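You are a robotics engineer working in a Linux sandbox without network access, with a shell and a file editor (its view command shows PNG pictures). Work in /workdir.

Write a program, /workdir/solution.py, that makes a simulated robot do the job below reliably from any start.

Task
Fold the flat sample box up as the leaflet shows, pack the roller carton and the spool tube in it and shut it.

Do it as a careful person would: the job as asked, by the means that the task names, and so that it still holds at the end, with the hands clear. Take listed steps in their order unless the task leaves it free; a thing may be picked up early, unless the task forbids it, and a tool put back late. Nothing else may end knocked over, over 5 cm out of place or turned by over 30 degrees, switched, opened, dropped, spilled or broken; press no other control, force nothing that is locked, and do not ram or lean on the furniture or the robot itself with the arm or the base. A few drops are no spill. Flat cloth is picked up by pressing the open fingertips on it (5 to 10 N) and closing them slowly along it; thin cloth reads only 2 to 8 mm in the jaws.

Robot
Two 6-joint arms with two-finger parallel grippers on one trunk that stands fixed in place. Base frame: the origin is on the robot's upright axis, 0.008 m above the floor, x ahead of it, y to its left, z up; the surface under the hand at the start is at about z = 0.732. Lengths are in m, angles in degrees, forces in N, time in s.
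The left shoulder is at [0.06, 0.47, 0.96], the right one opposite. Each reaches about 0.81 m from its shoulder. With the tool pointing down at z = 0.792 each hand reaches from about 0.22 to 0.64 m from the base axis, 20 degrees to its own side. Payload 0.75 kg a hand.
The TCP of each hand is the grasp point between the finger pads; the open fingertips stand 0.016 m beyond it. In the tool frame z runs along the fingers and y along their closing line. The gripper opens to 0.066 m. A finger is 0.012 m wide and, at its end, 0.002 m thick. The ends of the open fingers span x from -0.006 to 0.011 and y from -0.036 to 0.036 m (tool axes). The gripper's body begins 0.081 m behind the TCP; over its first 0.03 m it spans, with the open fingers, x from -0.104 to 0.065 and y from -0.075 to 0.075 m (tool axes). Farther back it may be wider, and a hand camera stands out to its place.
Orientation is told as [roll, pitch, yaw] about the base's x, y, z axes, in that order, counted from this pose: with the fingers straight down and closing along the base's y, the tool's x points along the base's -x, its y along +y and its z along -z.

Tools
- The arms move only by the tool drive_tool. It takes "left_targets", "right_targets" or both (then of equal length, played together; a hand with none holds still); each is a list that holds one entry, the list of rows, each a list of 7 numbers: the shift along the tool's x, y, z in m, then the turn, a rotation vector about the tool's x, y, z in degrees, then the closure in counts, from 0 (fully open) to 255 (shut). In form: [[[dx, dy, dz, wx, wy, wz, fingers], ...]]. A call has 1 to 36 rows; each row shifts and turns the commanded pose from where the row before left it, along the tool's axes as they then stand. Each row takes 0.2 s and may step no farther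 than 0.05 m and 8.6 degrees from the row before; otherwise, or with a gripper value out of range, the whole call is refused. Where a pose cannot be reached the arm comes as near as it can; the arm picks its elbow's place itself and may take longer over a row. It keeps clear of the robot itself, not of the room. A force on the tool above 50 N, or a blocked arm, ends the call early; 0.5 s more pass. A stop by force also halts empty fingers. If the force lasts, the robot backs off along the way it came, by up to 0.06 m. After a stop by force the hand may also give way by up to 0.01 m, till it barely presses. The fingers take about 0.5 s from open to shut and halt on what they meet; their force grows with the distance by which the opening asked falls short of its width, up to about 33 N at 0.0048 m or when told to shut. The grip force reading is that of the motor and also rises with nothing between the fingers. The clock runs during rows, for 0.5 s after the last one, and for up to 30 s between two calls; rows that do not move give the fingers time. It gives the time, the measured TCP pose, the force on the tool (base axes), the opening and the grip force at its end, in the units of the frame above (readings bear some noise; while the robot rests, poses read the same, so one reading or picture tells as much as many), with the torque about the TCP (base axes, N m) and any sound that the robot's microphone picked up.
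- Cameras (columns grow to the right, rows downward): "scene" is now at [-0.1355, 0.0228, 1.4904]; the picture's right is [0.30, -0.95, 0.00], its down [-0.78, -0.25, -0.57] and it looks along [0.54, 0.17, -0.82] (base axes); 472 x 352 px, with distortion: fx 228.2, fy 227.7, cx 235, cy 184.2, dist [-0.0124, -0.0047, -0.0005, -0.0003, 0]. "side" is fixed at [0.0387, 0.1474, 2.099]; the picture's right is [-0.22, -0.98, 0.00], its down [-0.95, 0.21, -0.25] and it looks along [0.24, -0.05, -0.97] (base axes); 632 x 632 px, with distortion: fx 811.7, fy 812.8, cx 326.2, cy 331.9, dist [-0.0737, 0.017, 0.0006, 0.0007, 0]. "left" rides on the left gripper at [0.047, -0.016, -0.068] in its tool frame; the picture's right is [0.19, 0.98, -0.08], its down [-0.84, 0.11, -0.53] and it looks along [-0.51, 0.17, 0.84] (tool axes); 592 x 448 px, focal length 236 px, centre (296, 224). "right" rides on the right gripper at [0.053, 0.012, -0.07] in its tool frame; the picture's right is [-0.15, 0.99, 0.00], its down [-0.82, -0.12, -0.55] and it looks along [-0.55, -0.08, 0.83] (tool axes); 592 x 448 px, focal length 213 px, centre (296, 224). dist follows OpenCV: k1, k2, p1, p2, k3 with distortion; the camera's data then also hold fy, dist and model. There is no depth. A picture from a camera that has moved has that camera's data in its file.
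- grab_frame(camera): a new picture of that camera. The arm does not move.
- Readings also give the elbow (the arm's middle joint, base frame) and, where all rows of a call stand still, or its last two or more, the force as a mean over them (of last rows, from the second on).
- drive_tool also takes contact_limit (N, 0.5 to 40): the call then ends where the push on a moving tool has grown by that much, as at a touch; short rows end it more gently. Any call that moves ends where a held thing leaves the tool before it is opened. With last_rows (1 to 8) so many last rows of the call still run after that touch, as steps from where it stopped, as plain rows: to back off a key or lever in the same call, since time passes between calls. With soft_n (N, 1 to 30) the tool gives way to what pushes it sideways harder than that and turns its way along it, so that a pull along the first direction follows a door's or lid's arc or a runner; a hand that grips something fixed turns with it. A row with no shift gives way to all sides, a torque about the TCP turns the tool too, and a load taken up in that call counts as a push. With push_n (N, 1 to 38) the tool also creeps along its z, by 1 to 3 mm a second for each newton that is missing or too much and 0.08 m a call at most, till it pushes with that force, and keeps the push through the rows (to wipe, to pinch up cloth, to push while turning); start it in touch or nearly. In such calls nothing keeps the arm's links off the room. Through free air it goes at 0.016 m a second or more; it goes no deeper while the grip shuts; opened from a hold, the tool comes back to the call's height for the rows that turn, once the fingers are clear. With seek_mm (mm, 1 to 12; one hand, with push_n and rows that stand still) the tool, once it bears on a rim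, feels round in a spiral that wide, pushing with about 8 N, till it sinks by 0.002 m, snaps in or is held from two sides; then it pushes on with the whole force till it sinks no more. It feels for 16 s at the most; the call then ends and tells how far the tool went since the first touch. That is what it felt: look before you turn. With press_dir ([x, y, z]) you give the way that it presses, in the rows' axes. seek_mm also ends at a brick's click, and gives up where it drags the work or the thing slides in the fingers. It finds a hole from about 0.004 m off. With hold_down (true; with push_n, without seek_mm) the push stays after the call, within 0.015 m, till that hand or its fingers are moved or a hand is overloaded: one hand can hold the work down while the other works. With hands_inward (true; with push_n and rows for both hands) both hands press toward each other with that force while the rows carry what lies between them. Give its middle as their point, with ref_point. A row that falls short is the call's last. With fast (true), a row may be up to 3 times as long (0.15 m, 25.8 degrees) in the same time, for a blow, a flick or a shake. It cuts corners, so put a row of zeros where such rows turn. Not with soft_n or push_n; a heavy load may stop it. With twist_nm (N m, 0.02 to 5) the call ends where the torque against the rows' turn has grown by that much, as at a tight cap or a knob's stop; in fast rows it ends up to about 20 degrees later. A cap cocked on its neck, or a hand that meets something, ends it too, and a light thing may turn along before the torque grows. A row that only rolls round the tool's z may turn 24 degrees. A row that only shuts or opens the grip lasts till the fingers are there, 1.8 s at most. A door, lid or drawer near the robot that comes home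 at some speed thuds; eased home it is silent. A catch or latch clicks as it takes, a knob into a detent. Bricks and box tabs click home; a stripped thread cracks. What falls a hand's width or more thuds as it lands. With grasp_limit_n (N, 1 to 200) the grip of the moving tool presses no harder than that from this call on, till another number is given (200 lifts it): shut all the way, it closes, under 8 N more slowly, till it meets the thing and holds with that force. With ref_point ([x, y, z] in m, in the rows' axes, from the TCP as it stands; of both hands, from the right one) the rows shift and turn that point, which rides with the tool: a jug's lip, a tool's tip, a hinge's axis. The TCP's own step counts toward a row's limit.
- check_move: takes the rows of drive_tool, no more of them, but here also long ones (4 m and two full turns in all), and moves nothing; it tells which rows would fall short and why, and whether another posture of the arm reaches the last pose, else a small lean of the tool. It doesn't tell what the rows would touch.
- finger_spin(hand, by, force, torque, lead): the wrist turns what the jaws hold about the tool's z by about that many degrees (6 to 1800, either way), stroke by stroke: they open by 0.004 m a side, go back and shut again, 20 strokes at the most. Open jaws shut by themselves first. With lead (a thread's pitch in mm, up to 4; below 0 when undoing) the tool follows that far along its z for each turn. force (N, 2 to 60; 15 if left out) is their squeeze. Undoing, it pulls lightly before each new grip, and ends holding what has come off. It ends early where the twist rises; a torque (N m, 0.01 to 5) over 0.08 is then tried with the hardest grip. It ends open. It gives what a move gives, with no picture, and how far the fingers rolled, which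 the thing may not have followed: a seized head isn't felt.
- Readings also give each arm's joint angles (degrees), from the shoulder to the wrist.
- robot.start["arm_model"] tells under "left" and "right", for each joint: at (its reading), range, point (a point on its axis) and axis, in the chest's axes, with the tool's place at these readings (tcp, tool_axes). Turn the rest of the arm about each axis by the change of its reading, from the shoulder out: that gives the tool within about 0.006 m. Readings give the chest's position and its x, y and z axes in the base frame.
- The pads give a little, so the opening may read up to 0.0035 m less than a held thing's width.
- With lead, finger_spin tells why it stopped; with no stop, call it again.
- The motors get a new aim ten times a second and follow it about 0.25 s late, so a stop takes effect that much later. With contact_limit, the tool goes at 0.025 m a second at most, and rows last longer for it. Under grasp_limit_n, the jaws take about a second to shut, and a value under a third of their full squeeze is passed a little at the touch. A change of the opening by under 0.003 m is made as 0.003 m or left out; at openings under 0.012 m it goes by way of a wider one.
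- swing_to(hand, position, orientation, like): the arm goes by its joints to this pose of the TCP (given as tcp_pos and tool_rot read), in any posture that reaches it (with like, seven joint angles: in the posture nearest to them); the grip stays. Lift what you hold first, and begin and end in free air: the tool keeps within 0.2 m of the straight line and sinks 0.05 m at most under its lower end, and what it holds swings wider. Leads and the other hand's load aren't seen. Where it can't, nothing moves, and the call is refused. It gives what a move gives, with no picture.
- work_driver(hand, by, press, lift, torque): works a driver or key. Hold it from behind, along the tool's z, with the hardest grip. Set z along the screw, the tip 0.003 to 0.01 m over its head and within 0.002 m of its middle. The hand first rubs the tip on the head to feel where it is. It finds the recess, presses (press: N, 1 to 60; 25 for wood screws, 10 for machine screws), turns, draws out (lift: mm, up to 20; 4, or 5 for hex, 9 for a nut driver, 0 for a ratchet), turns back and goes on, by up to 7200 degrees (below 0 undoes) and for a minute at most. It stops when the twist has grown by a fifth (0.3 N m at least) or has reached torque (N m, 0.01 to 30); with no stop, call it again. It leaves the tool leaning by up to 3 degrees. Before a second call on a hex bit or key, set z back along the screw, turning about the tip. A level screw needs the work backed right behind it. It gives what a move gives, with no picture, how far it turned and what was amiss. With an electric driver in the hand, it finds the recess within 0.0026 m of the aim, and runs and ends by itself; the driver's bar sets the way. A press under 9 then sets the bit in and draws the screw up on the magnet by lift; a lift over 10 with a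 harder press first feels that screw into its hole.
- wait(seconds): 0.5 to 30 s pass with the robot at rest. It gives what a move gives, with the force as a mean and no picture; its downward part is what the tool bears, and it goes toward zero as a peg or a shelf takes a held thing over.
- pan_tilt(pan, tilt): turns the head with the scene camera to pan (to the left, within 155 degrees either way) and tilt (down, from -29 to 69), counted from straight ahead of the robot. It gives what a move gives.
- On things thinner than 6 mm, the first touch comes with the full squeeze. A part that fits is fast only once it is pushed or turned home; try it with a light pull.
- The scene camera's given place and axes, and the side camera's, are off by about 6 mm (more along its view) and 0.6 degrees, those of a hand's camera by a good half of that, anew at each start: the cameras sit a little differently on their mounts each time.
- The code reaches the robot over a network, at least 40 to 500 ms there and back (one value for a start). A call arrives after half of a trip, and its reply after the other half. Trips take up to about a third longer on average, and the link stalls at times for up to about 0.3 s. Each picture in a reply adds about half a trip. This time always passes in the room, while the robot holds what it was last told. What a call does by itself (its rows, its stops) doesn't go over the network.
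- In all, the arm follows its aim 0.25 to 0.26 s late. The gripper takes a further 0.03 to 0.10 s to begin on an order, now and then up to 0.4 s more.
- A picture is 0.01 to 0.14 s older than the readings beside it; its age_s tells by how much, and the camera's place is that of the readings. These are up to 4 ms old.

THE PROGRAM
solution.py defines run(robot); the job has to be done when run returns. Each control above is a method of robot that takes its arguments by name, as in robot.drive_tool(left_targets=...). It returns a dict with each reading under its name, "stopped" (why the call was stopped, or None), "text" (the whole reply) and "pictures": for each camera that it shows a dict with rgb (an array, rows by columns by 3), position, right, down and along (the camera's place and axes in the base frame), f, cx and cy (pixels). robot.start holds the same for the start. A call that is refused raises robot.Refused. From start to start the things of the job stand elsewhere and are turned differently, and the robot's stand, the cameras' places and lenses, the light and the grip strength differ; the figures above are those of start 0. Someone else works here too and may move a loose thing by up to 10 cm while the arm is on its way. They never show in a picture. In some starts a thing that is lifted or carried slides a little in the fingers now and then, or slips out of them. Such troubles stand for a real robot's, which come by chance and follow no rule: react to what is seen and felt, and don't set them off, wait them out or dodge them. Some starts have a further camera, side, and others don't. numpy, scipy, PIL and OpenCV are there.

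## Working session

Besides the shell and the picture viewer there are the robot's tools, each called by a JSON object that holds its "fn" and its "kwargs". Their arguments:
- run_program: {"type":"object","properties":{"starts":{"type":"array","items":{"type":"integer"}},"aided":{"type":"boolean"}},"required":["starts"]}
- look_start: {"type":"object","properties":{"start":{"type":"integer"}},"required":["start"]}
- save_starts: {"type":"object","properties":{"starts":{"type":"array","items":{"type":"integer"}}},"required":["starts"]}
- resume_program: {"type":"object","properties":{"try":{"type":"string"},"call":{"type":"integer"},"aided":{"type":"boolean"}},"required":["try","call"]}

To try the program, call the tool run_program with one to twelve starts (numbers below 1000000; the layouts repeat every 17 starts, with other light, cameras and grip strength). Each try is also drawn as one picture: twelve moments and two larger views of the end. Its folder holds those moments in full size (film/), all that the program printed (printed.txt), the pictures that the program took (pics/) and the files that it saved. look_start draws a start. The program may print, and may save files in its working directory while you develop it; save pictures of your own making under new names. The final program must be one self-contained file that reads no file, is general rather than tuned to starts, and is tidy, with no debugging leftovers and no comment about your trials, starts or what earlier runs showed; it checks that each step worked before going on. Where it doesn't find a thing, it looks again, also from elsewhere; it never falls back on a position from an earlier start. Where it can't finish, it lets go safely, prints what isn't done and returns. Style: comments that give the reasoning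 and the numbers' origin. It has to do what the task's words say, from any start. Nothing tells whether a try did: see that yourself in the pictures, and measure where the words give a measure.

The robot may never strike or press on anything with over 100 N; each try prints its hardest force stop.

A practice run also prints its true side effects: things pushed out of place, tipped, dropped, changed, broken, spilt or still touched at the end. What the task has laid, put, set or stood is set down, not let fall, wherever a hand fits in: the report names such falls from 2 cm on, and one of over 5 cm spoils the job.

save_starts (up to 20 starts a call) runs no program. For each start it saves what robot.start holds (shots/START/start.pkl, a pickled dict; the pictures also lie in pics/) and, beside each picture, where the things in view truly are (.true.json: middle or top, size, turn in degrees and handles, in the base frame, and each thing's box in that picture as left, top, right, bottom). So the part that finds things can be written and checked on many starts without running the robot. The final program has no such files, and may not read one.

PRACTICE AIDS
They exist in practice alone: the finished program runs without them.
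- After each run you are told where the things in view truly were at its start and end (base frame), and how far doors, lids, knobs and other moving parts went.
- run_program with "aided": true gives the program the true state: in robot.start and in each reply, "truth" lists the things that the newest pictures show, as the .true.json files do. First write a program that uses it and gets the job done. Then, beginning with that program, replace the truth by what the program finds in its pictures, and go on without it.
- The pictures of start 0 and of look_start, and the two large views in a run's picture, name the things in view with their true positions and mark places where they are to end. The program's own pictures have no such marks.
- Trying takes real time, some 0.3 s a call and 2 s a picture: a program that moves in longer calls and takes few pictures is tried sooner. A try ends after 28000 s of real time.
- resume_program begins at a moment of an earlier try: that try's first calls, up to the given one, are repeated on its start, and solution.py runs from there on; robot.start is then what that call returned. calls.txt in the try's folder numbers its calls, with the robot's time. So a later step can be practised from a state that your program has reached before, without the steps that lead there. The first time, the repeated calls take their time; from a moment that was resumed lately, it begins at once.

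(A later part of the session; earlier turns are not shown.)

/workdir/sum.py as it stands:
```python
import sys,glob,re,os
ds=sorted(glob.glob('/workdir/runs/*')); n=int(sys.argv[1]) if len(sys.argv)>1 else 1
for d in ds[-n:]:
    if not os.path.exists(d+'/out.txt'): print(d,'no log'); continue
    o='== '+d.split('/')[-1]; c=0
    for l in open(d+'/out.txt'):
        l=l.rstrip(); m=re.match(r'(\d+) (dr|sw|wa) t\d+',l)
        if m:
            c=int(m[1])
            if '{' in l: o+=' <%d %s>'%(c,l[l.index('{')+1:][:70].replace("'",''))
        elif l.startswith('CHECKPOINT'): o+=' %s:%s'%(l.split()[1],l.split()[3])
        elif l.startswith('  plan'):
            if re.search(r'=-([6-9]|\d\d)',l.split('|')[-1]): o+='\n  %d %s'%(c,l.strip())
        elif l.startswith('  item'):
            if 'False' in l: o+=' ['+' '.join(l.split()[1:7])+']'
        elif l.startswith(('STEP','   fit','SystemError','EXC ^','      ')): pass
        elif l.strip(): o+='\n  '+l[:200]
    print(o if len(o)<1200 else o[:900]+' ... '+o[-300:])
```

{"fn": "run_program", "kwargs": {"starts": [37,56,55,57,58,60,62,63], "aided": true}}

```text
start 37: the program ran to its end; ended at 1381 s after 507 calls; force stops 0; side effects: none; picture: runs/061_start37/film.png
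truly, at the start (base frame, m): flat sample box middle [0.3, -0.12, 0.751], turned -163.0 degrees; roller carton middle [0.47, 0.259, 0.76], turned -135.0 degrees; flat sample box inside top [0.301, -0.121, 0.753], turned -163.0 degrees; spool tube middle [0.257, 0.238, 0.761], turned 149.0 degrees; flat sample box left side middle [0.406, -0.088, 0.751], turned to 0.0 degrees (shut 90.0, open 0.0); flat sample box front wall middle [0.272, -0.025, 0.751], turned to -0.0 degrees (shut 90.0, open 0.0); flat sample box left front ear middle [0.378, 0.008, 0.751], turned to -0.0 degrees (shut 90.0, open 0.0); flat sample box back wall middle [0.328, -0.214, 0.751], turned to -0.0 degrees (shut 90.0, open 0.0); flat sample box wall top middle [0.264, 0.001, 0.751], turned to -0.0 degrees (shut 90.0, open 0.0); flat sample box left back ear middle [0.434, -0.182, 0.751], turned to 0.0 degrees (shut 90.0, open 0.0); flat sample box inner wall middle [0.257, 0.027, 0.751], turned to 0.0 degrees (shut 90.0, open 0.0); flat sample box right side middle [0.194, -0.151, 0.751], turned to 0.0 degrees (shut 90.0, open 0.0); flat sample box right front ear middle [0.166, -0.055, 0.751], turned to -0.0 degrees (shut 90.0, open 0.0); flat sample box right back ear middle [0.222, -0.245, 0.751], turned to 0.0 degrees (shut 90.0, open 0.0); flat sample box lid middle [0.354, -0.303, 0.751], turned to 0.0 degrees (shut 90.0, open 0.0); flat sample box left lid wing middle [0.451, -0.277, 0.751], turned to 0.0 degrees (shut 90.0, open 0.0)
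truly, at the end (base frame, m): flat sample box middle [0.372, 0.006, 0.751], turned 166.0 degrees; roller carton middle [0.382, 0.021, 0.763], turned -14.0 degrees; flat sample box inside top [0.372, 0.005, 0.753], turned 166.0 degrees; spool tube middle [0.369, -0.028, 0.764], turned -13.0 degrees; flat sample box right back ear middle [0.297, -0.048, 0.775], turned to 89.5 degrees (shut 90.0, open 0.0); flat sample box back wall middle [0.355, -0.066, 0.775], turned to 89.4 degrees (shut 90.0, open 0.0); flat sample box left back ear middle [0.413, -0.077, 0.775], turned to 89.5 degrees (shut 90.0, open 0.0); flat sample box lid middle [0.371, 0.001, 0.798], turned to 91.7 degrees (shut 90.0, open 0.0); flat sample box right lid wing middle [0.291, 0.023, 0.78], turned to 87.7 degrees (shut 90.0, open 0.0); flat sample box right side middle [0.288, 0.027, 0.775], turned to 89.5 degrees (shut 90.0, open 0.0); flat sample box right front ear middle [0.334, 0.089, 0.775], turned to 89.6 degrees (shut 90.0, open 0.0); flat sample box left lid wing middle [0.452, -0.016, 0.78], turned to 87.7 degrees (shut 90.0, open 0.0); flat sample box wall top middle [0.389, 0.075, 0.799], turned to 90.7 degrees (shut 90.0, open 0.0); flat sample box left side middle [0.457, -0.015, 0.775], turned to 89.3 degrees (shut 90.0, open 0.0); flat sample box front wall middle [0.39, 0.079, 0.775], turned to 89.4 degrees (shut 90.0, open 0.0)
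truly, parts that move: flat sample box left side turns from 90 (shut) to 0 (open) degrees: 0 at the start, 0 to 128.5 on the way, 89.3 at the end; flat sample box front wall turns from 90 (shut) to 0 (open) degrees: -0 at the start, -0.8 to 91.5 on the way, 89.4 at the end; flat sample box left front ear turns from 90 (shut) to 0 (open) degrees: -0 at the start, -1.7 to 144.5 on the way, 89.6 at the end; flat sample box back wall turns from 90 (shut) to 0 (open) degrees: -0 at the start, -1.3 to 90.5 on the way, 89.4 at the end; flat sample box wall top turns from 90 (shut) to 0 (open) degrees: -0 at the start, -0.2 to 97.5 on the way, 90.7 at the end; flat sample box left back ear turns from 90 (shut) to 0 (open) degrees: 0 at the start, -0.6 to 144.9 on the way, 89.5 at the end; flat sample box inner wall turns from 90 (shut) to 0 (open) degrees: 0 at the start, 0 to 111.5 on the way, 88.4 at the end; flat sample box right side turns from 90 (shut) to 0 (open) degrees: 0 at the start, 0 to 128.1 on the way, 89.5 at the end
DONE

start 56: the program ran to its end; ended at 1660 s after 535 calls; force stops 0; side effects: none; picture: runs/061_start56/film.png
truly, at the start (base frame, m): flat sample box middle [0.332, -0.153, 0.734], turned 119.0 degrees; roller carton middle [0.582, 0.022, 0.743], turned 58.0 degrees; flat sample box inside top [0.331, -0.154, 0.736], turned 119.0 degrees; spool tube middle [0.365, 0.123, 0.744], turned -128.0 degrees; leaflet middle [0.507, -0.358, 0.866], turned -133.0 degrees; flat sample box left side middle [0.385, -0.25, 0.734], turned to 0.0 degrees (shut 90.0, open 0.0); flat sample box left back ear middle [0.3, -0.297, 0.734], turned to 0.0 degrees (shut 90.0, open 0.0); flat sample box right front ear middle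 [0.366, -0.008, 0.734], turned to -0.0 degrees (shut 90.0, open 0.0); flat sample box back wall middle [0.246, -0.2, 0.734], turned to -0.0 degrees (shut 90.0, open 0.0); flat sample box left front ear middle [0.473, -0.202, 0.734], turned to -0.0 degrees (shut 90.0, open 0.0); flat sample box right side middle [0.279, -0.056, 0.734], turned to 0.0 degrees (shut 90.0, open 0.0); flat sample box left lid wing middle [0.21, -0.334, 0.734], turned to 0.0 degrees (shut 90.0, open 0.0); flat sample box front wall middle [0.418, -0.105, 0.734], turned to -0.0 degrees (shut 90.0, open 0.0); flat sample box lid middle [0.164, -0.245, 0.734], turned to 0.0 degrees (shut 90.0, open 0.0); flat sample box wall top middle [0.442, -0.092, 0.734], turned to -0.0 degrees (shut 90.0, open 0.0); flat sample box inner wall middle [0.466, -0.079, 0.734], turned to 0.0 degrees (shut 90.0, open 0.0)
truly, at the end (base frame, m): flat sample box middle [0.361, 0.042, 0.734], turned 163.0 degrees; roller carton middle [0.363, 0.057, 0.746], turned -18.0 degrees; flat sample box inside top [0.36, 0.041, 0.736], turned 163.0 degrees; spool tube middle [0.348, 0.006, 0.747], turned -18.0 degrees; leaflet middle [0.508, -0.359, 0.866], turned -133.0 degrees; flat sample box right back ear middle [0.283, -0.008, 0.759], turned to 89.4 degrees (shut 90.0, open 0.0); flat sample box back wall middle [0.339, -0.029, 0.759], turned to 88.2 degrees (shut 90.0, open 0.0); flat sample box left back ear middle [0.397, -0.043, 0.759], turned to 89.4 degrees (shut 90.0, open 0.0); flat sample box right front ear middle [0.326, 0.127, 0.759], turned to 89.6 degrees (shut 90.0, open 0.0); flat sample box wall top middle [0.381, 0.11, 0.782], turned to 90.3 degrees (shut 90.0, open 0.0); flat sample box lid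 middle [0.359, 0.036, 0.782], turned to 92.0 degrees (shut 90.0, open 0.0); flat sample box front wall middle [0.382, 0.113, 0.759], turned to 89.4 degrees (shut 90.0, open 0.0); flat sample box inner wall middle [0.38, 0.107, 0.759], turned to 88.9 degrees (shut 90.0, open 0.0); flat sample box lid flap middle [0.379, 0.103, 0.762], turned to 87.8 degrees (shut 90.0, open 0.0); flat sample box right lid wing middle [0.28, 0.063, 0.764], turned to 87.7 degrees (shut 90.0, open 0.0); flat sample box right side middle [0.278, 0.068, 0.759], turned to 89.2 degrees (shut 90.0, open 0.0)
truly, parts that move: flat sample box left side turns from 90 (shut) to 0 (open) degrees: 0 at the start, 0 to 129.7 on the way, 89.2 at the end; flat sample box left back ear turns from 90 (shut) to 0 (open) degrees: 0 at the start, -1 to 144.2 on the way, 89.4 at the end; flat sample box right front ear turns from 90 (shut) to 0 (open) degrees: -0 at the start, -0 to 144.9 on the way, 89.6 at the end; flat sample box back wall turns from 90 (shut) to 0 (open) degrees: -0 at the start, -1.3 to 90.6 on the way, 88.2 at the end; flat sample box left front ear turns from 90 (shut) to 0 (open) degrees: -0 at the start, -0 to 144.2 on the way, 89.6 at the end; flat sample box right side turns from 90 (shut) to 0 (open) degrees: 0 at the start, 0 to 129.4 on the way, 89.2 at the end; flat sample box left lid wing turns from 90 (shut) to 0 (open) degrees: 0 at the start, -0.3 to 124.7 on the way, 87.7 at the end; flat sample box front wall turns from 90 (shut) to 0 (open) degrees: -0 at the start, -1.3 to 91.3 on the way, 89.4 at the end
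DONE

start 55: the program ran to its end; ended at 1248 s after 474 calls; force stops 0; side effects: none; picture: runs/061_start55/film.png
truly, at the start (base frame, m): flat sample box middle [0.46, -0.128, 0.734], turned 157.0 degrees; roller carton middle [0.532, 0.201, 0.743], turned -63.0 degrees; flat sample box inside top [0.459, -0.129, 0.736], turned 157.0 degrees; spool tube middle [0.36, 0.198, 0.744], turned -43.0 degrees; flat sample box right back ear middle [0.32, -0.174, 0.734], turned to 0.0 degrees (shut 90.0, open 0.0); flat sample box back wall middle [0.421, -0.218, 0.734], turned to -0.0 degrees (shut 90.0, open 0.0); flat sample box right front ear middle [0.399, 0.008, 0.734], turned to -0.0 degrees (shut 90.0, open 0.0); flat sample box right side middle [0.359, -0.084, 0.734], turned to 0.0 degrees (shut 90.0, open 0.0); flat sample box right lid wing middle [0.291, -0.266, 0.734], turned to 0.0 degrees (shut 90.0, open 0.0); flat sample box lid middle [0.384, -0.303, 0.734], turned to 0.0 degrees (shut 90.0, open 0.0); flat sample box left back ear middle [0.523, -0.262, 0.734], turned to 0.0 degrees (shut 90.0, open 0.0); flat sample box left lid wing middle [0.475, -0.346, 0.734], turned to 0.0 degrees (shut 90.0, open 0.0); flat sample box left side middle [0.562, -0.172, 0.734], turned to 0.0 degrees (shut 90.0, open 0.0); flat sample box lid flap middle [0.349, -0.384, 0.734], turned to 0.0 degrees (shut 90.0, open 0.0); flat sample box front wall middle [0.499, -0.038, 0.734], turned to -0.0 degrees (shut 90.0, open 0.0); flat sample box inner wall middle [0.521, 0.012, 0.734], turned to 0.0 degrees (shut 90.0, open 0.0)
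truly, at the end (base frame, m): flat sample box middle [0.359, 0.007, 0.734], turned 163.0 degrees; roller carton middle [0.361, 0.021, 0.746], turned 163.0 degrees; spool tube middle [0.346, -0.03, 0.747], turned -17.0 degrees; flat sample box right back ear middle [0.282, -0.044, 0.759], turned to 89.5 degrees (shut 90.0, open 0.0); flat sample box back wall middle [0.338, -0.064, 0.759], turned to 88.5 degrees (shut 90.0, open 0.0); flat sample box left back ear middle [0.396, -0.078, 0.758], turned to 89.5 degrees (shut 90.0, open 0.0); flat sample box lid middle [0.357, 0.001, 0.782], turned to 91.9 degrees (shut 90.0, open 0.0); flat sample box right lid wing middle [0.279, 0.028, 0.764], turned to 87.8 degrees (shut 90.0, open 0.0); flat sample box right side middle [0.276, 0.032, 0.759], turned to 89.6 degrees (shut 90.0, open 0.0); flat sample box left lid wing middle [0.437, -0.02, 0.764], turned to 87.8 degrees (shut 90.0, open 0.0); flat sample box right front ear middle [0.325, 0.092, 0.759], turned to 89.6 degrees (shut 90.0, open 0.0); flat sample box left side middle [0.442, -0.018, 0.759], turned to 90.0 degrees (shut 90.0, open 0.0)
truly, parts that move: flat sample box right back ear turns from 90 (shut) to 0 (open) degrees: 0 at the start, 0 to 144.3 on the way, 89.5 at the end; flat sample box back wall turns from 90 (shut) to 0 (open) degrees: -0 at the start, -1.3 to 90.5 on the way, 88.5 at the end; flat sample box right front ear turns from 90 (shut) to 0 (open) degrees: -0 at the start, -0 to 145.1 on the way, 89.6 at the end; flat sample box right side turns from 90 (shut) to 0 (open) degrees: 0 at the start, 0 to 126.6 on the way, 89.6 at the end; flat sample box right lid wing turns from 90 (shut) to 0 (open) degrees: 0 at the start, 0 to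 123.2 on the way, 87.8 at the end; flat sample box lid turns from 90 (shut) to 0 (open) degrees: 0 at the start, -2.1 to 91.9 on the way, 91.9 at the end; flat sample box left back ear turns from 90 (shut) to 0 (open) degrees: 0 at the start, 0 to 144.9 on the way, 89.5 at the end; flat sample box left lid wing turns from 90 (shut) to 0 (open) degrees: 0 at the start, -0.4 to 124.8 on the way, 87.8 at the end
DONE

start 57: the program ran to its end; ended at 1336 s after 500 calls; force stops 0; side effects: none; picture: runs/061_start57/film.png
truly, at the start (base frame, m): flat sample box middle [0.322, -0.118, 0.741], turned 164.0 degrees; roller carton middle [0.449, 0.192, 0.749], turned -133.0 degrees; flat sample box inside top [0.322, -0.119, 0.742], turned 164.0 degrees; spool tube middle [0.319, 0.207, 0.75], turned 37.0 degrees; flat sample box back wall middle [0.294, -0.212, 0.741], turned to -0.0 degrees (shut 90.0, open 0.0); flat sample box left side middle [0.428, -0.149, 0.741], turned to 0.0 degrees (shut 90.0, open 0.0); flat sample box front wall middle [0.35, -0.023, 0.741], turned to -0.0 degrees (shut 90.0, open 0.0); flat sample box right side middle [0.216, -0.087, 0.741], turned to 0.0 degrees (shut 90.0, open 0.0); flat sample box left back ear middle [0.401, -0.243, 0.741], turned to 0.0 degrees (shut 90.0, open 0.0); flat sample box wall top middle [0.358, 0.003, 0.741], turned to -0.0 degrees (shut 90.0, open 0.0); flat sample box left front ear middle [0.456, -0.053, 0.741], turned to -0.0 degrees (shut 90.0, open 0.0); flat sample box right back ear middle [0.189, -0.18, 0.741], turned to 0.0 degrees (shut 90.0, open 0.0); flat sample box inner wall middle [0.365, 0.029, 0.741], turned to 0.0 degrees (shut 90.0, open 0.0);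 flat sample box right front ear middle [0.244, 0.009, 0.741], turned to -0.0 degrees (shut 90.0, open 0.0); flat sample box lid middle [0.268, -0.301, 0.741], turned to 0.0 degrees (shut 90.0, open 0.0); flat sample box left lid wing middle [0.363, -0.332, 0.741], turned to 0.0 degrees (shut 90.0, open 0.0)
truly, at the end (base frame, m): flat sample box middle [0.367, 0.007, 0.741], turned 164.0 degrees; roller carton middle [0.371, 0.023, 0.752], turned -16.0 degrees; flat sample box inside top [0.366, 0.005, 0.742], turned 164.0 degrees; spool tube middle [0.359, -0.029, 0.753], turned 164.0 degrees; flat sample box right back ear middle [0.29, -0.045, 0.765], turned to 89.8 degrees (shut 90.0, open 0.0); flat sample box back wall middle [0.346, -0.064, 0.765], turned to 90.3 degrees (shut 90.0, open 0.0); flat sample box left back ear middle [0.404, -0.078, 0.765], turned to 89.8 degrees (shut 90.0, open 0.0); flat sample box lid middle [0.365, 0.002, 0.789], turned to 89.8 degrees (shut 90.0, open 0.0); flat sample box right lid wing middle [0.287, 0.028, 0.77], turned to 87.8 degrees (shut 90.0, open 0.0); flat sample box right side middle [0.284, 0.031, 0.765], turned to 89.7 degrees (shut 90.0, open 0.0); flat sample box left lid wing middle [0.446, -0.018, 0.77], turned to 87.7 degrees (shut 90.0, open 0.0); flat sample box right front ear middle [0.332, 0.091, 0.765], turned to 89.6 degrees (shut 90.0, open 0.0); flat sample box left side middle [0.45, -0.018, 0.765], turned to 89.2 degrees (shut 90.0, open 0.0); flat sample box wall top middle [0.387, 0.075, 0.789], turned to 90.0 degrees (shut 90.0, open 0.0)
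truly, parts that move: flat sample box back wall turns from 90 (shut) to 0 (open) degrees: -0 at the start, -2 to 90.5 on the way, 90.3 at the end; flat sample box left side turns from 90 (shut) to 0 (open) degrees: 0 at the start, 0 to 130.7 on the way, 89.2 at the end; flat sample box front wall turns from 90 (shut) to 0 (open) degrees: -0 at the start, -0.4 to 91.4 on the way, 89.4 at the end; flat sample box right side turns from 90 (shut) to 0 (open) degrees: 0 at the start, 0 to 123.1 on the way, 89.7 at the end; flat sample box left back ear turns from 90 (shut) to 0 (open) degrees: 0 at the start, 0 to 144.8 on the way, 89.8 at the end; flat sample box wall top turns from 90 (shut) to 0 (open) degrees: -0 at the start, -0.1 to 97.4 on the way, 90 at the end; flat sample box left front ear turns from 90 (shut) to 0 (open) degrees: -0 at the start, -0.8 to 143 on the way, 89.6 at the end; flat sample box right back ear turns from 90 (shut) to 0 (open) degrees: 0 at the start, 0 to 144.5 on the way, 89.8 at the end
DONE

start 58: the program ran to its end; ended at 556 s after 220 calls; force stops 0; side effects: none; picture: runs/061_start58/film.png
truly, at the start (base frame, m): flat sample box middle [0.478, -0.097, 0.737], turned 176.0 degrees; roller carton middle [0.63, 0.241, 0.746], turned -93.0 degrees; flat sample box inside top [0.478, -0.099, 0.739], turned 176.0 degrees; spool tube middle [0.461, 0.215, 0.747], turned -34.0 degrees; flat sample box right side middle [0.368, -0.09, 0.737], turned to 0.0 degrees (shut 90.0, open 0.0); flat sample box right back ear middle [0.362, -0.187, 0.737], turned to 0.0 degrees (shut 90.0, open 0.0); flat sample box right front ear middle [0.375, 0.01, 0.737], turned to -0.0 degrees (shut 90.0, open 0.0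); flat sample box right lid wing middle [0.365, -0.284, 0.737], turned to 0.0 degrees (shut 90.0, open 0.0); flat sample box back wall middle [0.472, -0.195, 0.737], turned to -0.0 degrees (shut 90.0, open 0.0); flat sample box inner wall middle [0.489, 0.055, 0.737], turned to 0.0 degrees (shut 90.0, open 0.0); flat sample box front wall middle [0.485, 0.001, 0.737], turned to -0.0 degrees (shut 90.0, open 0.0); flat sample box wall top middle [0.487, 0.028, 0.737], turned to -0.0 degrees (shut 90.0, open 0.0); flat sample box lid middle [0.465, -0.288, 0.737], turned to 0.0 degrees (shut 90.0, open 0.0)
truly, at the end (base frame, m): flat sample box middle [0.331, -0.019, 0.737], turned -180.0 degrees; roller carton middle [0.63, 0.241, 0.746], turned -93.0 degrees; flat sample box inside top [0.331, -0.021, 0.739], turned -180.0 degrees; spool tube middle [0.458, 0.299, 0.747], turned 0.0 degrees; flat sample box right side middle [0.238, -0.02, 0.76], turned to 74.8 degrees (shut 90.0, open 0.0); flat sample box front wall middle [0.331, 0.079, 0.737], turned to 0.0 degrees (shut 90.0, open 0.0); flat sample box right front ear middle [0.238, 0.08, 0.76], turned to -0.0 degrees (shut 90.0, open 0.0); flat sample box wall top middle [0.33, 0.106, 0.737], turned to -0.0 degrees (shut 90.0, open 0.0); flat sample box left side middle [0.437, -0.019, 0.751], turned to 35.7 degrees (shut 90.0, open 0.0); flat sample box inner wall middle [0.33, 0.133, 0.737], turned to 0.0 degrees (shut 90.0, open 0.0); flat sample box left front ear middle [0.436, 0.081, 0.751], turned to 0.1 degrees (shut 90.0, open 0.0); flat sample box back wall middle [0.332, -0.118, 0.737], turned to -0.0 degrees (shut 90.0, open 0.0); flat sample box right back ear middle [0.239, -0.118, 0.76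], turned to 0.0 degrees (shut 90.0, open 0.0); flat sample box left back ear middle [0.438, -0.116, 0.751], turned to 0.4 degrees (shut 90.0, open 0.0); flat sample box lid middle [0.332, -0.211, 0.737], turned to 0.0 degrees (shut 90.0, open 0.0); flat sample box right lid wing middle [0.232, -0.214, 0.737], turned to 0.0 degrees (shut 90.0, open 0.0)
truly, parts that move: flat sample box right side turns from 90 (shut) to 0 (open) degrees: 0 at the start, 0 to 128.3 on the way, 74.8 at the end; flat sample box right back ear turns from 90 (shut) to 0 (open) degrees: 0 at the start, 0 to 0 on the way, 0 at the end; flat sample box right front ear turns from 90 (shut) to 0 (open) degrees: -0 at the start, -0 to -0 on the way, -0 at the end; flat sample box right lid wing turns from 90 (shut) to 0 (open) degrees: 0 at the start, 0 to 0 on the way, 0 at the end; flat sample box back wall turns from 90 (shut) to 0 (open) degrees: -0 at the start, -0.1 to 0.3 on the way, -0 at the end; flat sample box inner wall turns from 90 (shut) to 0 (open) degrees: 0 at the start, 0 to 0 on the way, 0 at the end; flat sample box front wall turns from 90 (shut) to 0 (open) degrees: -0 at the start, -0 to 0.1 on the way, 0 at the end; flat sample box wall top turns from 90 (shut) to 0 (open) degrees: -0 at the start, -0 to -0 on the way, -0 at the end
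EXC

start 60: the program ran to its end; ended at 1385 s after 486 calls; force stops 0; side effects: none; picture: runs/061_start60/film.png
truly, at the start (base frame, m): flat sample box middle [0.461, -0.133, 0.743], turned 167.0 degrees; roller carton middle [0.554, 0.09, 0.752], turned -32.0 degrees; flat sample box inside top [0.46, -0.134, 0.745], turned 167.0 degrees; spool tube middle [0.265, -0.004, 0.753], turned 107.0 degrees; flat sample box right front ear middle [0.375, -0.011, 0.743], turned to -0.0 degrees (shut 90.0, open 0.0); flat sample box right back ear middle [0.332, -0.204, 0.743], turned to 0.0 degrees (shut 90.0, open 0.0); flat sample box right lid wing middle [0.32, -0.3, 0.743], turned to 0.0 degrees (shut 90.0, open 0.0); flat sample box back wall middle [0.439, -0.229, 0.743], turned to -0.0 degrees (shut 90.0, open 0.0); flat sample box lid middle [0.419, -0.319, 0.743], turned to 0.0 degrees (shut 90.0, open 0.0); flat sample box inner wall middle [0.494, 0.016, 0.743], turned to 0.0 degrees (shut 90.0, open 0.0); flat sample box wall top middle [0.488, -0.01, 0.743], turned to -0.0 degrees (shut 90.0, open 0.0); flat sample box right side middle [0.353, -0.108, 0.743], turned to 0.0 degrees (shut 90.0, open 0.0); flat sample box front wall middle [0.482, -0.037, 0.743], turned to -0.0 degrees (shut 90.0, open 0.0); flat sample box lid flap middle [0.399, -0.406, 0.743], turned to 0.0 degrees (shut 90.0, open 0.0); flat sample box left lid wing middle [0.516, -0.344, 0.743], turned to 0.0 degrees (shut 90.0, open 0.0); flat sample box left back ear middle [0.547, -0.252, 0.743], turned to 0.0 degrees (shut 90.0, open 0.0)
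truly, at the end (base frame, m): flat sample box middle [0.364, 0.012, 0.743], turned 163.0 degrees; roller carton middle [0.364, 0.028, 0.755], turned 163.0 degrees; flat sample box inside top [0.363, 0.011, 0.745], turned 163.0 degrees; spool tube middle [0.351, -0.023, 0.756], turned 163.0 degrees; flat sample box right back ear middle [0.286, -0.038, 0.768], turned to 89.5 degrees (shut 90.0, open 0.0); flat sample box back wall middle [0.342, -0.059, 0.767], turned to 88.8 degrees (shut 90.0, open 0.0); flat sample box left back ear middle [0.4, -0.073, 0.767], turned to 89.5 degrees (shut 90.0, open 0.0); flat sample box lid middle [0.362, 0.006, 0.791], turned to 91.5 degrees (shut 90.0, open 0.0); flat sample box right lid wing middle [0.284, 0.033, 0.773], turned to 87.7 degrees (shut 90.0, open 0.0); flat sample box right side middle [0.281, 0.038, 0.767], turned to 89.2 degrees (shut 90.0, open 0.0); flat sample box right front ear middle [0.33, 0.097, 0.768], turned to 89.6 degrees (shut 90.0, open 0.0); flat sample box left lid wing middle [0.442, -0.015, 0.773], turned to 87.8 degrees (shut 90.0, open 0.0); flat sample box wall top middle [0.385, 0.08, 0.791], turned to 89.8 degrees (shut 90.0, open 0.0); flat sample box left side middle [0.447, -0.013, 0.767], turned to 90.0 degrees (shut 90.0, open 0.0)
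truly, parts that move: flat sample box right front ear turns from 90 (shut) to 0 (open) degrees: -0 at the start, -0 to 144.2 on the way, 89.6 at the end; flat sample box right back ear turns from 90 (shut) to 0 (open) degrees: 0 at the start, 0 to 144.4 on the way, 89.5 at the end; flat sample box right lid wing turns from 90 (shut) to 0 (open) degrees: 0 at the start, 0 to 124.4 on the way, 87.7 at the end; flat sample box back wall turns from 90 (shut) to 0 (open) degrees: -0 at the start, -1.2 to 90.5 on the way, 88.8 at the end; flat sample box lid turns from 90 (shut) to 0 (open) degrees: 0 at the start, -0.3 to 91.5 on the way, 91.5 at the end; flat sample box inner wall turns from 90 (shut) to 0 (open) degrees: 0 at the start, 0 to 111.6 on the way, 89.4 at the end; flat sample box wall top turns from 90 (shut) to 0 (open) degrees: -0 at the start, -0.1 to 97.9 on the way, 89.8 at the end; flat sample box right side turns from 90 (shut) to 0 (open) degrees: 0 at the start, 0 to 121.8 on the way, 89.2 at the end
DONE

start 62: the program ran to its end; ended at 1088 s after 402 calls; force stops 0; side effects: none; picture: runs/061_start62/film.png
truly, at the start (base frame, m): flat sample box middle [0.424, -0.186, 0.741], turned 178.0 degrees; roller carton middle [0.559, 0.043, 0.75], turned -113.0 degrees; flat sample box inside top [0.424, -0.188, 0.743], turned 178.0 degrees; spool tube middle [0.341, 0.075, 0.751], turned -58.0 degrees; flat sample box right side middle [0.314, -0.182, 0.741], turned to 0.0 degrees (shut 90.0, open 0.0); flat sample box back wall middle [0.421, -0.285, 0.741], turned to -0.0 degrees (shut 90.0, open 0.0); flat sample box right back ear middle [0.31, -0.28, 0.741], turned to 0.0 degrees (shut 90.0, open 0.0);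 flat sample box front wall middle [0.428, -0.088, 0.741], turned to -0.0 degrees (shut 90.0, open 0.0); flat sample box right front ear middle [0.318, -0.082, 0.741], turned to -0.0 degrees (shut 90.0, open 0.0); flat sample box wall top middle [0.429, -0.061, 0.741], turned to -0.0 degrees (shut 90.0, open 0.0); flat sample box left side middle [0.535, -0.191, 0.741], turned to 0.0 degrees (shut 90.0, open 0.0); flat sample box inner wall middle [0.43, -0.034, 0.741], turned to 0.0 degrees (shut 90.0, open 0.0); flat sample box left back ear middle [0.531, -0.288, 0.741], turned to 0.0 degrees (shut 90.0, open 0.0); flat sample box lid middle [0.417, -0.377, 0.741], turned to 0.0 degrees (shut 90.0, open 0.0); flat sample box right lid wing middle [0.317, -0.377, 0.741], turned to 0.0 degrees (shut 90.0, open 0.0); flat sample box left front ear middle [0.539, -0.091, 0.741], turned to -0.0 degrees (shut 90.0, open 0.0)
truly, at the end (base frame, m): flat sample box middle [0.385, -0.002, 0.741], turned 176.0 degrees; roller carton middle [0.638, -0.01, 0.75], turned -113.0 degrees; flat sample box inside top [0.385, -0.004, 0.743], turned 176.0 degrees; spool tube middle [0.555, 0.24, 0.751], turned 91.0 degrees; flat sample box wall top middle [0.391, 0.069, 0.789], turned to 91.4 degrees (shut 90.0, open 0.0); flat sample box lid flap middle [0.369, -0.206, 0.891], turned to 51.2 degrees (shut 90.0, open 0.0); flat sample box right lid wing middle [0.287, -0.143, 0.836], turned to 72.3 degrees (shut 90.0, open 0.0); flat sample box inner wall middle [0.391, 0.065, 0.766], turned to 87.8 degrees (shut 90.0, open 0.0); flat sample box front wall middle [0.391, 0.072, 0.766], turned to 89.4 degrees (shut 90.0, open 0.0); flat sample box left front ear middle [0.448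, 0.064, 0.765], turned to 89.6 degrees (shut 90.0, open 0.0); flat sample box right front ear middle [0.334, 0.073, 0.766], turned to 89.6 degrees (shut 90.0, open 0.0); flat sample box left side middle [0.472, -0.009, 0.766], turned to 90.2 degrees (shut 90.0, open 0.0); flat sample box right side middle [0.299, 0.005, 0.766], turned to 89.7 degrees (shut 90.0, open 0.0); flat sample box left lid wing middle [0.461, -0.157, 0.837], turned to 72.9 degrees (shut 90.0, open 0.0); flat sample box lid middle [0.373, -0.161, 0.822], turned to 4.3 degrees (shut 90.0, open 0.0); flat sample box left back ear middle [0.439, -0.079, 0.765], turned to 86.4 degrees (shut 90.0, open 0.0)
truly, parts that move: flat sample box right side turns from 90 (shut) to 0 (open) degrees: 0 at the start, 0 to 122.5 on the way, 89.7 at the end; flat sample box back wall turns from 90 (shut) to 0 (open) degrees: -0 at the start, -1.3 to 90.6 on the way, 41.1 at the end; flat sample box right back ear turns from 90 (shut) to 0 (open) degrees: 0 at the start, 0 to 145.1 on the way, 85.8 at the end; flat sample box front wall turns from 90 (shut) to 0 (open) degrees: -0 at the start, -1.2 to 91.4 on the way, 89.4 at the end; flat sample box right front ear turns from 90 (shut) to 0 (open) degrees: -0 at the start, -0 to 144.9 on the way, 89.6 at the end; flat sample box wall top turns from 90 (shut) to 0 (open) degrees: -0 at the start, -0.1 to 97.9 on the way, 91.4 at the end; flat sample box left side turns from 90 (shut) to 0 (open) degrees: 0 at the start, 0 to 129.2 on the way, 90.2 at the end; flat sample box inner wall turns from 90 (shut) to 0 (open) degrees: 0 at the start, 0 to 112.4 on the way, 87.8 at the end
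EXC

start 63: the program ran to its end; ended at 1373 s after 519 calls; force stops 0; side effects: none; picture: runs/061_start63/film.png
truly, at the start (base frame, m): flat sample box middle [0.304, -0.056, 0.746], turned -166.0 degrees; roller carton middle [0.398, 0.208, 0.754], turned -25.0 degrees; flat sample box inside top [0.304, -0.058, 0.747], turned -166.0 degrees; spool tube middle [0.542, 0.172, 0.755], turned 75.0 degrees; flat sample box left front ear middle [0.388, 0.067, 0.746], turned to -0.0 degrees (shut 90.0, open 0.0); flat sample box inner wall middle [0.268, 0.092, 0.746], turned to 0.0 degrees (shut 90.0, open 0.0); flat sample box front wall middle [0.281, 0.039, 0.746], turned to -0.0 degrees (shut 90.0, open 0.0); flat sample box right side middle [0.197, -0.082, 0.746], turned to 0.0 degrees (shut 90.0, open 0.0); flat sample box wall top middle [0.274, 0.066, 0.746], turned to -0.0 degrees (shut 90.0, open 0.0); flat sample box right front ear middle [0.173, 0.015, 0.746], turned to -0.0 degrees (shut 90.0, open 0.0); flat sample box back wall middle [0.327, -0.151, 0.746], turned to -0.0 degrees (shut 90.0, open 0.0); flat sample box left side middle [0.412, -0.03, 0.746], turned to 0.0 degrees (shut 90.0, open 0.0); flat sample box right back ear middle [0.22, -0.177, 0.746], turned to 0.0 degrees (shut 90.0, open 0.0); flat sample box left back ear middle [0.435, -0.125, 0.746], turned to 0.0 degrees (shut 90.0, open 0.0); flat sample box lid middle [0.35, -0.242, 0.746], turned to 0.0 degrees (shut 90.0, open 0.0); flat sample box right lid wing middle [0.253, -0.269, 0.746], turned to 0.0 degrees (shut 90.0, open 0.0)
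truly, at the end (base frame, m): flat sample box middle [0.351, 0.001, 0.746], turned 163.0 degrees; roller carton middle [0.354, 0.014, 0.757], turned -17.0 degrees; flat sample box inside top [0.351, 0.0, 0.747], turned 163.0 degrees; spool tube middle [0.342, -0.035, 0.758], turned 163.0 degrees; flat sample box right back ear middle [0.274, -0.049, 0.77], turned to 89.5 degrees (shut 90.0, open 0.0); flat sample box back wall middle [0.33, -0.07, 0.77], turned to 89.1 degrees (shut 90.0, open 0.0); flat sample box left back ear middle [0.388, -0.084, 0.77], turned to 89.5 degrees (shut 90.0, open 0.0); flat sample box lid middle [0.35, -0.004, 0.793], turned to 91.4 degrees (shut 90.0, open 0.0); flat sample box right lid wing middle [0.271, 0.023, 0.775], turned to 87.8 degrees (shut 90.0, open 0.0); flat sample box right side middle [0.269, 0.027, 0.77], turned to 90.0 degrees (shut 90.0, open 0.0); flat sample box left lid wing middle [0.43, -0.025, 0.775], turned to 87.8 degrees (shut 90.0, open 0.0); flat sample box left side middle [0.434, -0.024, 0.77], turned to 89.6 degrees (shut 90.0, open 0.0); flat sample box right front ear middle [0.317, 0.086, 0.77], turned to 89.6 degrees (shut 90.0, open 0.0); flat sample box wall top middle [0.372, 0.069, 0.794], turned to 88.9 degrees (shut 90.0, open 0.0)
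truly, parts that move: flat sample box left front ear turns from 90 (shut) to 0 (open) degrees: -0 at the start, -0.7 to 144.4 on the way, 89.6 at the end; flat sample box inner wall turns from 90 (shut) to 0 (open) degrees: 0 at the start, 0 to 110.6 on the way, 90.3 at the end; flat sample box front wall turns from 90 (shut) to 0 (open) degrees: -0 at the start, -0.5 to 91.3 on the way, 89.4 at the end; flat sample box right side turns from 90 (shut) to 0 (open) degrees: 0 at the start, 0 to 128.7 on the way, 90 at the end; flat sample box wall top turns from 90 (shut) to 0 (open) degrees: -0 at the start, -0.1 to 97.7 on the way, 88.9 at the end; flat sample box right front ear turns from 90 (shut) to 0 (open) degrees: -0 at the start, -0 to 145.3 on the way, 89.6 at the end; flat sample box back wall turns from 90 (shut) to 0 (open) degrees: -0 at the start, -1.2 to 90.5 on the way, 89.1 at the end; flat sample box left side turns from 90 (shut) to 0 (open) degrees: 0 at the start, 0 to 128.3 on the way, 89.6 at the end
DONE
```

```bash
cd /workdir && python3 sum.py 8
```

```text
== 061_start37 1:18 2:43 3:118 4:179 5:213 6:251 7:271 <300 heard: click, click}> 8:312 9:338 10:412 11:428 12:444 13:501
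  DONE 0 back=89 lid=92 flap=88 wing+=88 wing-=88 top=91 inner=88
== 061_start55 1:18 2:43 3:116 4:178 5:212 6:240 7:260 <279 heard: click, click}> 8:291 9:317 10:399 11:414 12:429 13:468
  DONE 0 back=88 lid=92 flap=88 wing+=88 wing-=88 top=92 inner=88
== 061_start56 1:18 2:31 3:106 4:166 5:218 6:246 7:266 <285 heard: click, click}> 8:297 9:323 10:413 <421 stopped: stopped in row 8 (right hand): the arm was blocked; the co>
  MISHAP 421 stopped in row 8 (right hand): the arm was blocked; the commanded pose is now the measured one @ pack>carry>move>drive <441 stopped: stopped in row 3 (right hand): the arm was blocked; the co>
  MISHAP 441 stopped in row 3 (right hand): the arm was blocked; the commanded pose is now the measured one @ pack>carry>move>drive 11:468 12:484 13:529
  DONE 2 back=88 lid=92 flap=88 wing+=88 wing-=88 top=90 inner=89
== 061_start57 1:18 2:43 3:114 4:178 5:212 6:267 7:287 <307 heard: click, click}> 8:318 9:344 10:425 11:440 12:455 13:494
  DONE 0 back=90 lid=90 flap=90 wing+=88 wing-=88 top=90 inner=89
== 061_start58 1:18 2:31
  MISHAP 99 the fingers have missed a side @ first_side>raise_side>take_side 3:146
  166 plan take a side left 0.3 side- -1 20 -20 | deck=-11 4s
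  199 plan take a side right 1 side- -1 -20 0 | deck=-38 4s
  MISHAP 201 there is no room to take a side @ second_side>raise_side>take_side>choose
  218 plan take a side right 1 side- -1 -20 0 | deck=-37 4s
  MISHAP 220 there is no room to take a side @ second_side>raise_side>take_side>choose
== 061_start60 1:18 2:43 3:119 4:179 5:212 6:267 7:287 <305 heard: click, click}> 8:316 9:342 10:411 11:426 12:441 13:480
  DONE 0 back=89 lid=92 flap=88 wing+=88 wing-=88 top=90 inner=89
== 061_start62 1:18
  29 plan carry the roller carton right (1, -45, -10, -22) 41 0 | reach=-28 wrist=8 3s
  MISHAP 34 there is no room to carry the roller carton @ make_room>fetch>set_aside>carry>choose 2:41 3:116 4:178 5:212 6:240 7:260 <278 heard: click, click}> 8:289 9:315 10:396
  MISHAP 396 there is no room to carry the roller carton @ pack>fetch>set_aside>carry>choose
  MISHAP 402 there is no room to carry the roller carton @ pack>fetch>set_aside>carry>choose
== 061_start63 1:18 2:43 3:148 4:227 5:261 6:289 7:309 <327 heard: click, click}> 8:338 9:364 10:436 11:451 12:466 13:513
  DONE 0 back=89 lid=91 flap=89 wing+=88 wing-=88 top=89 inner=90
```

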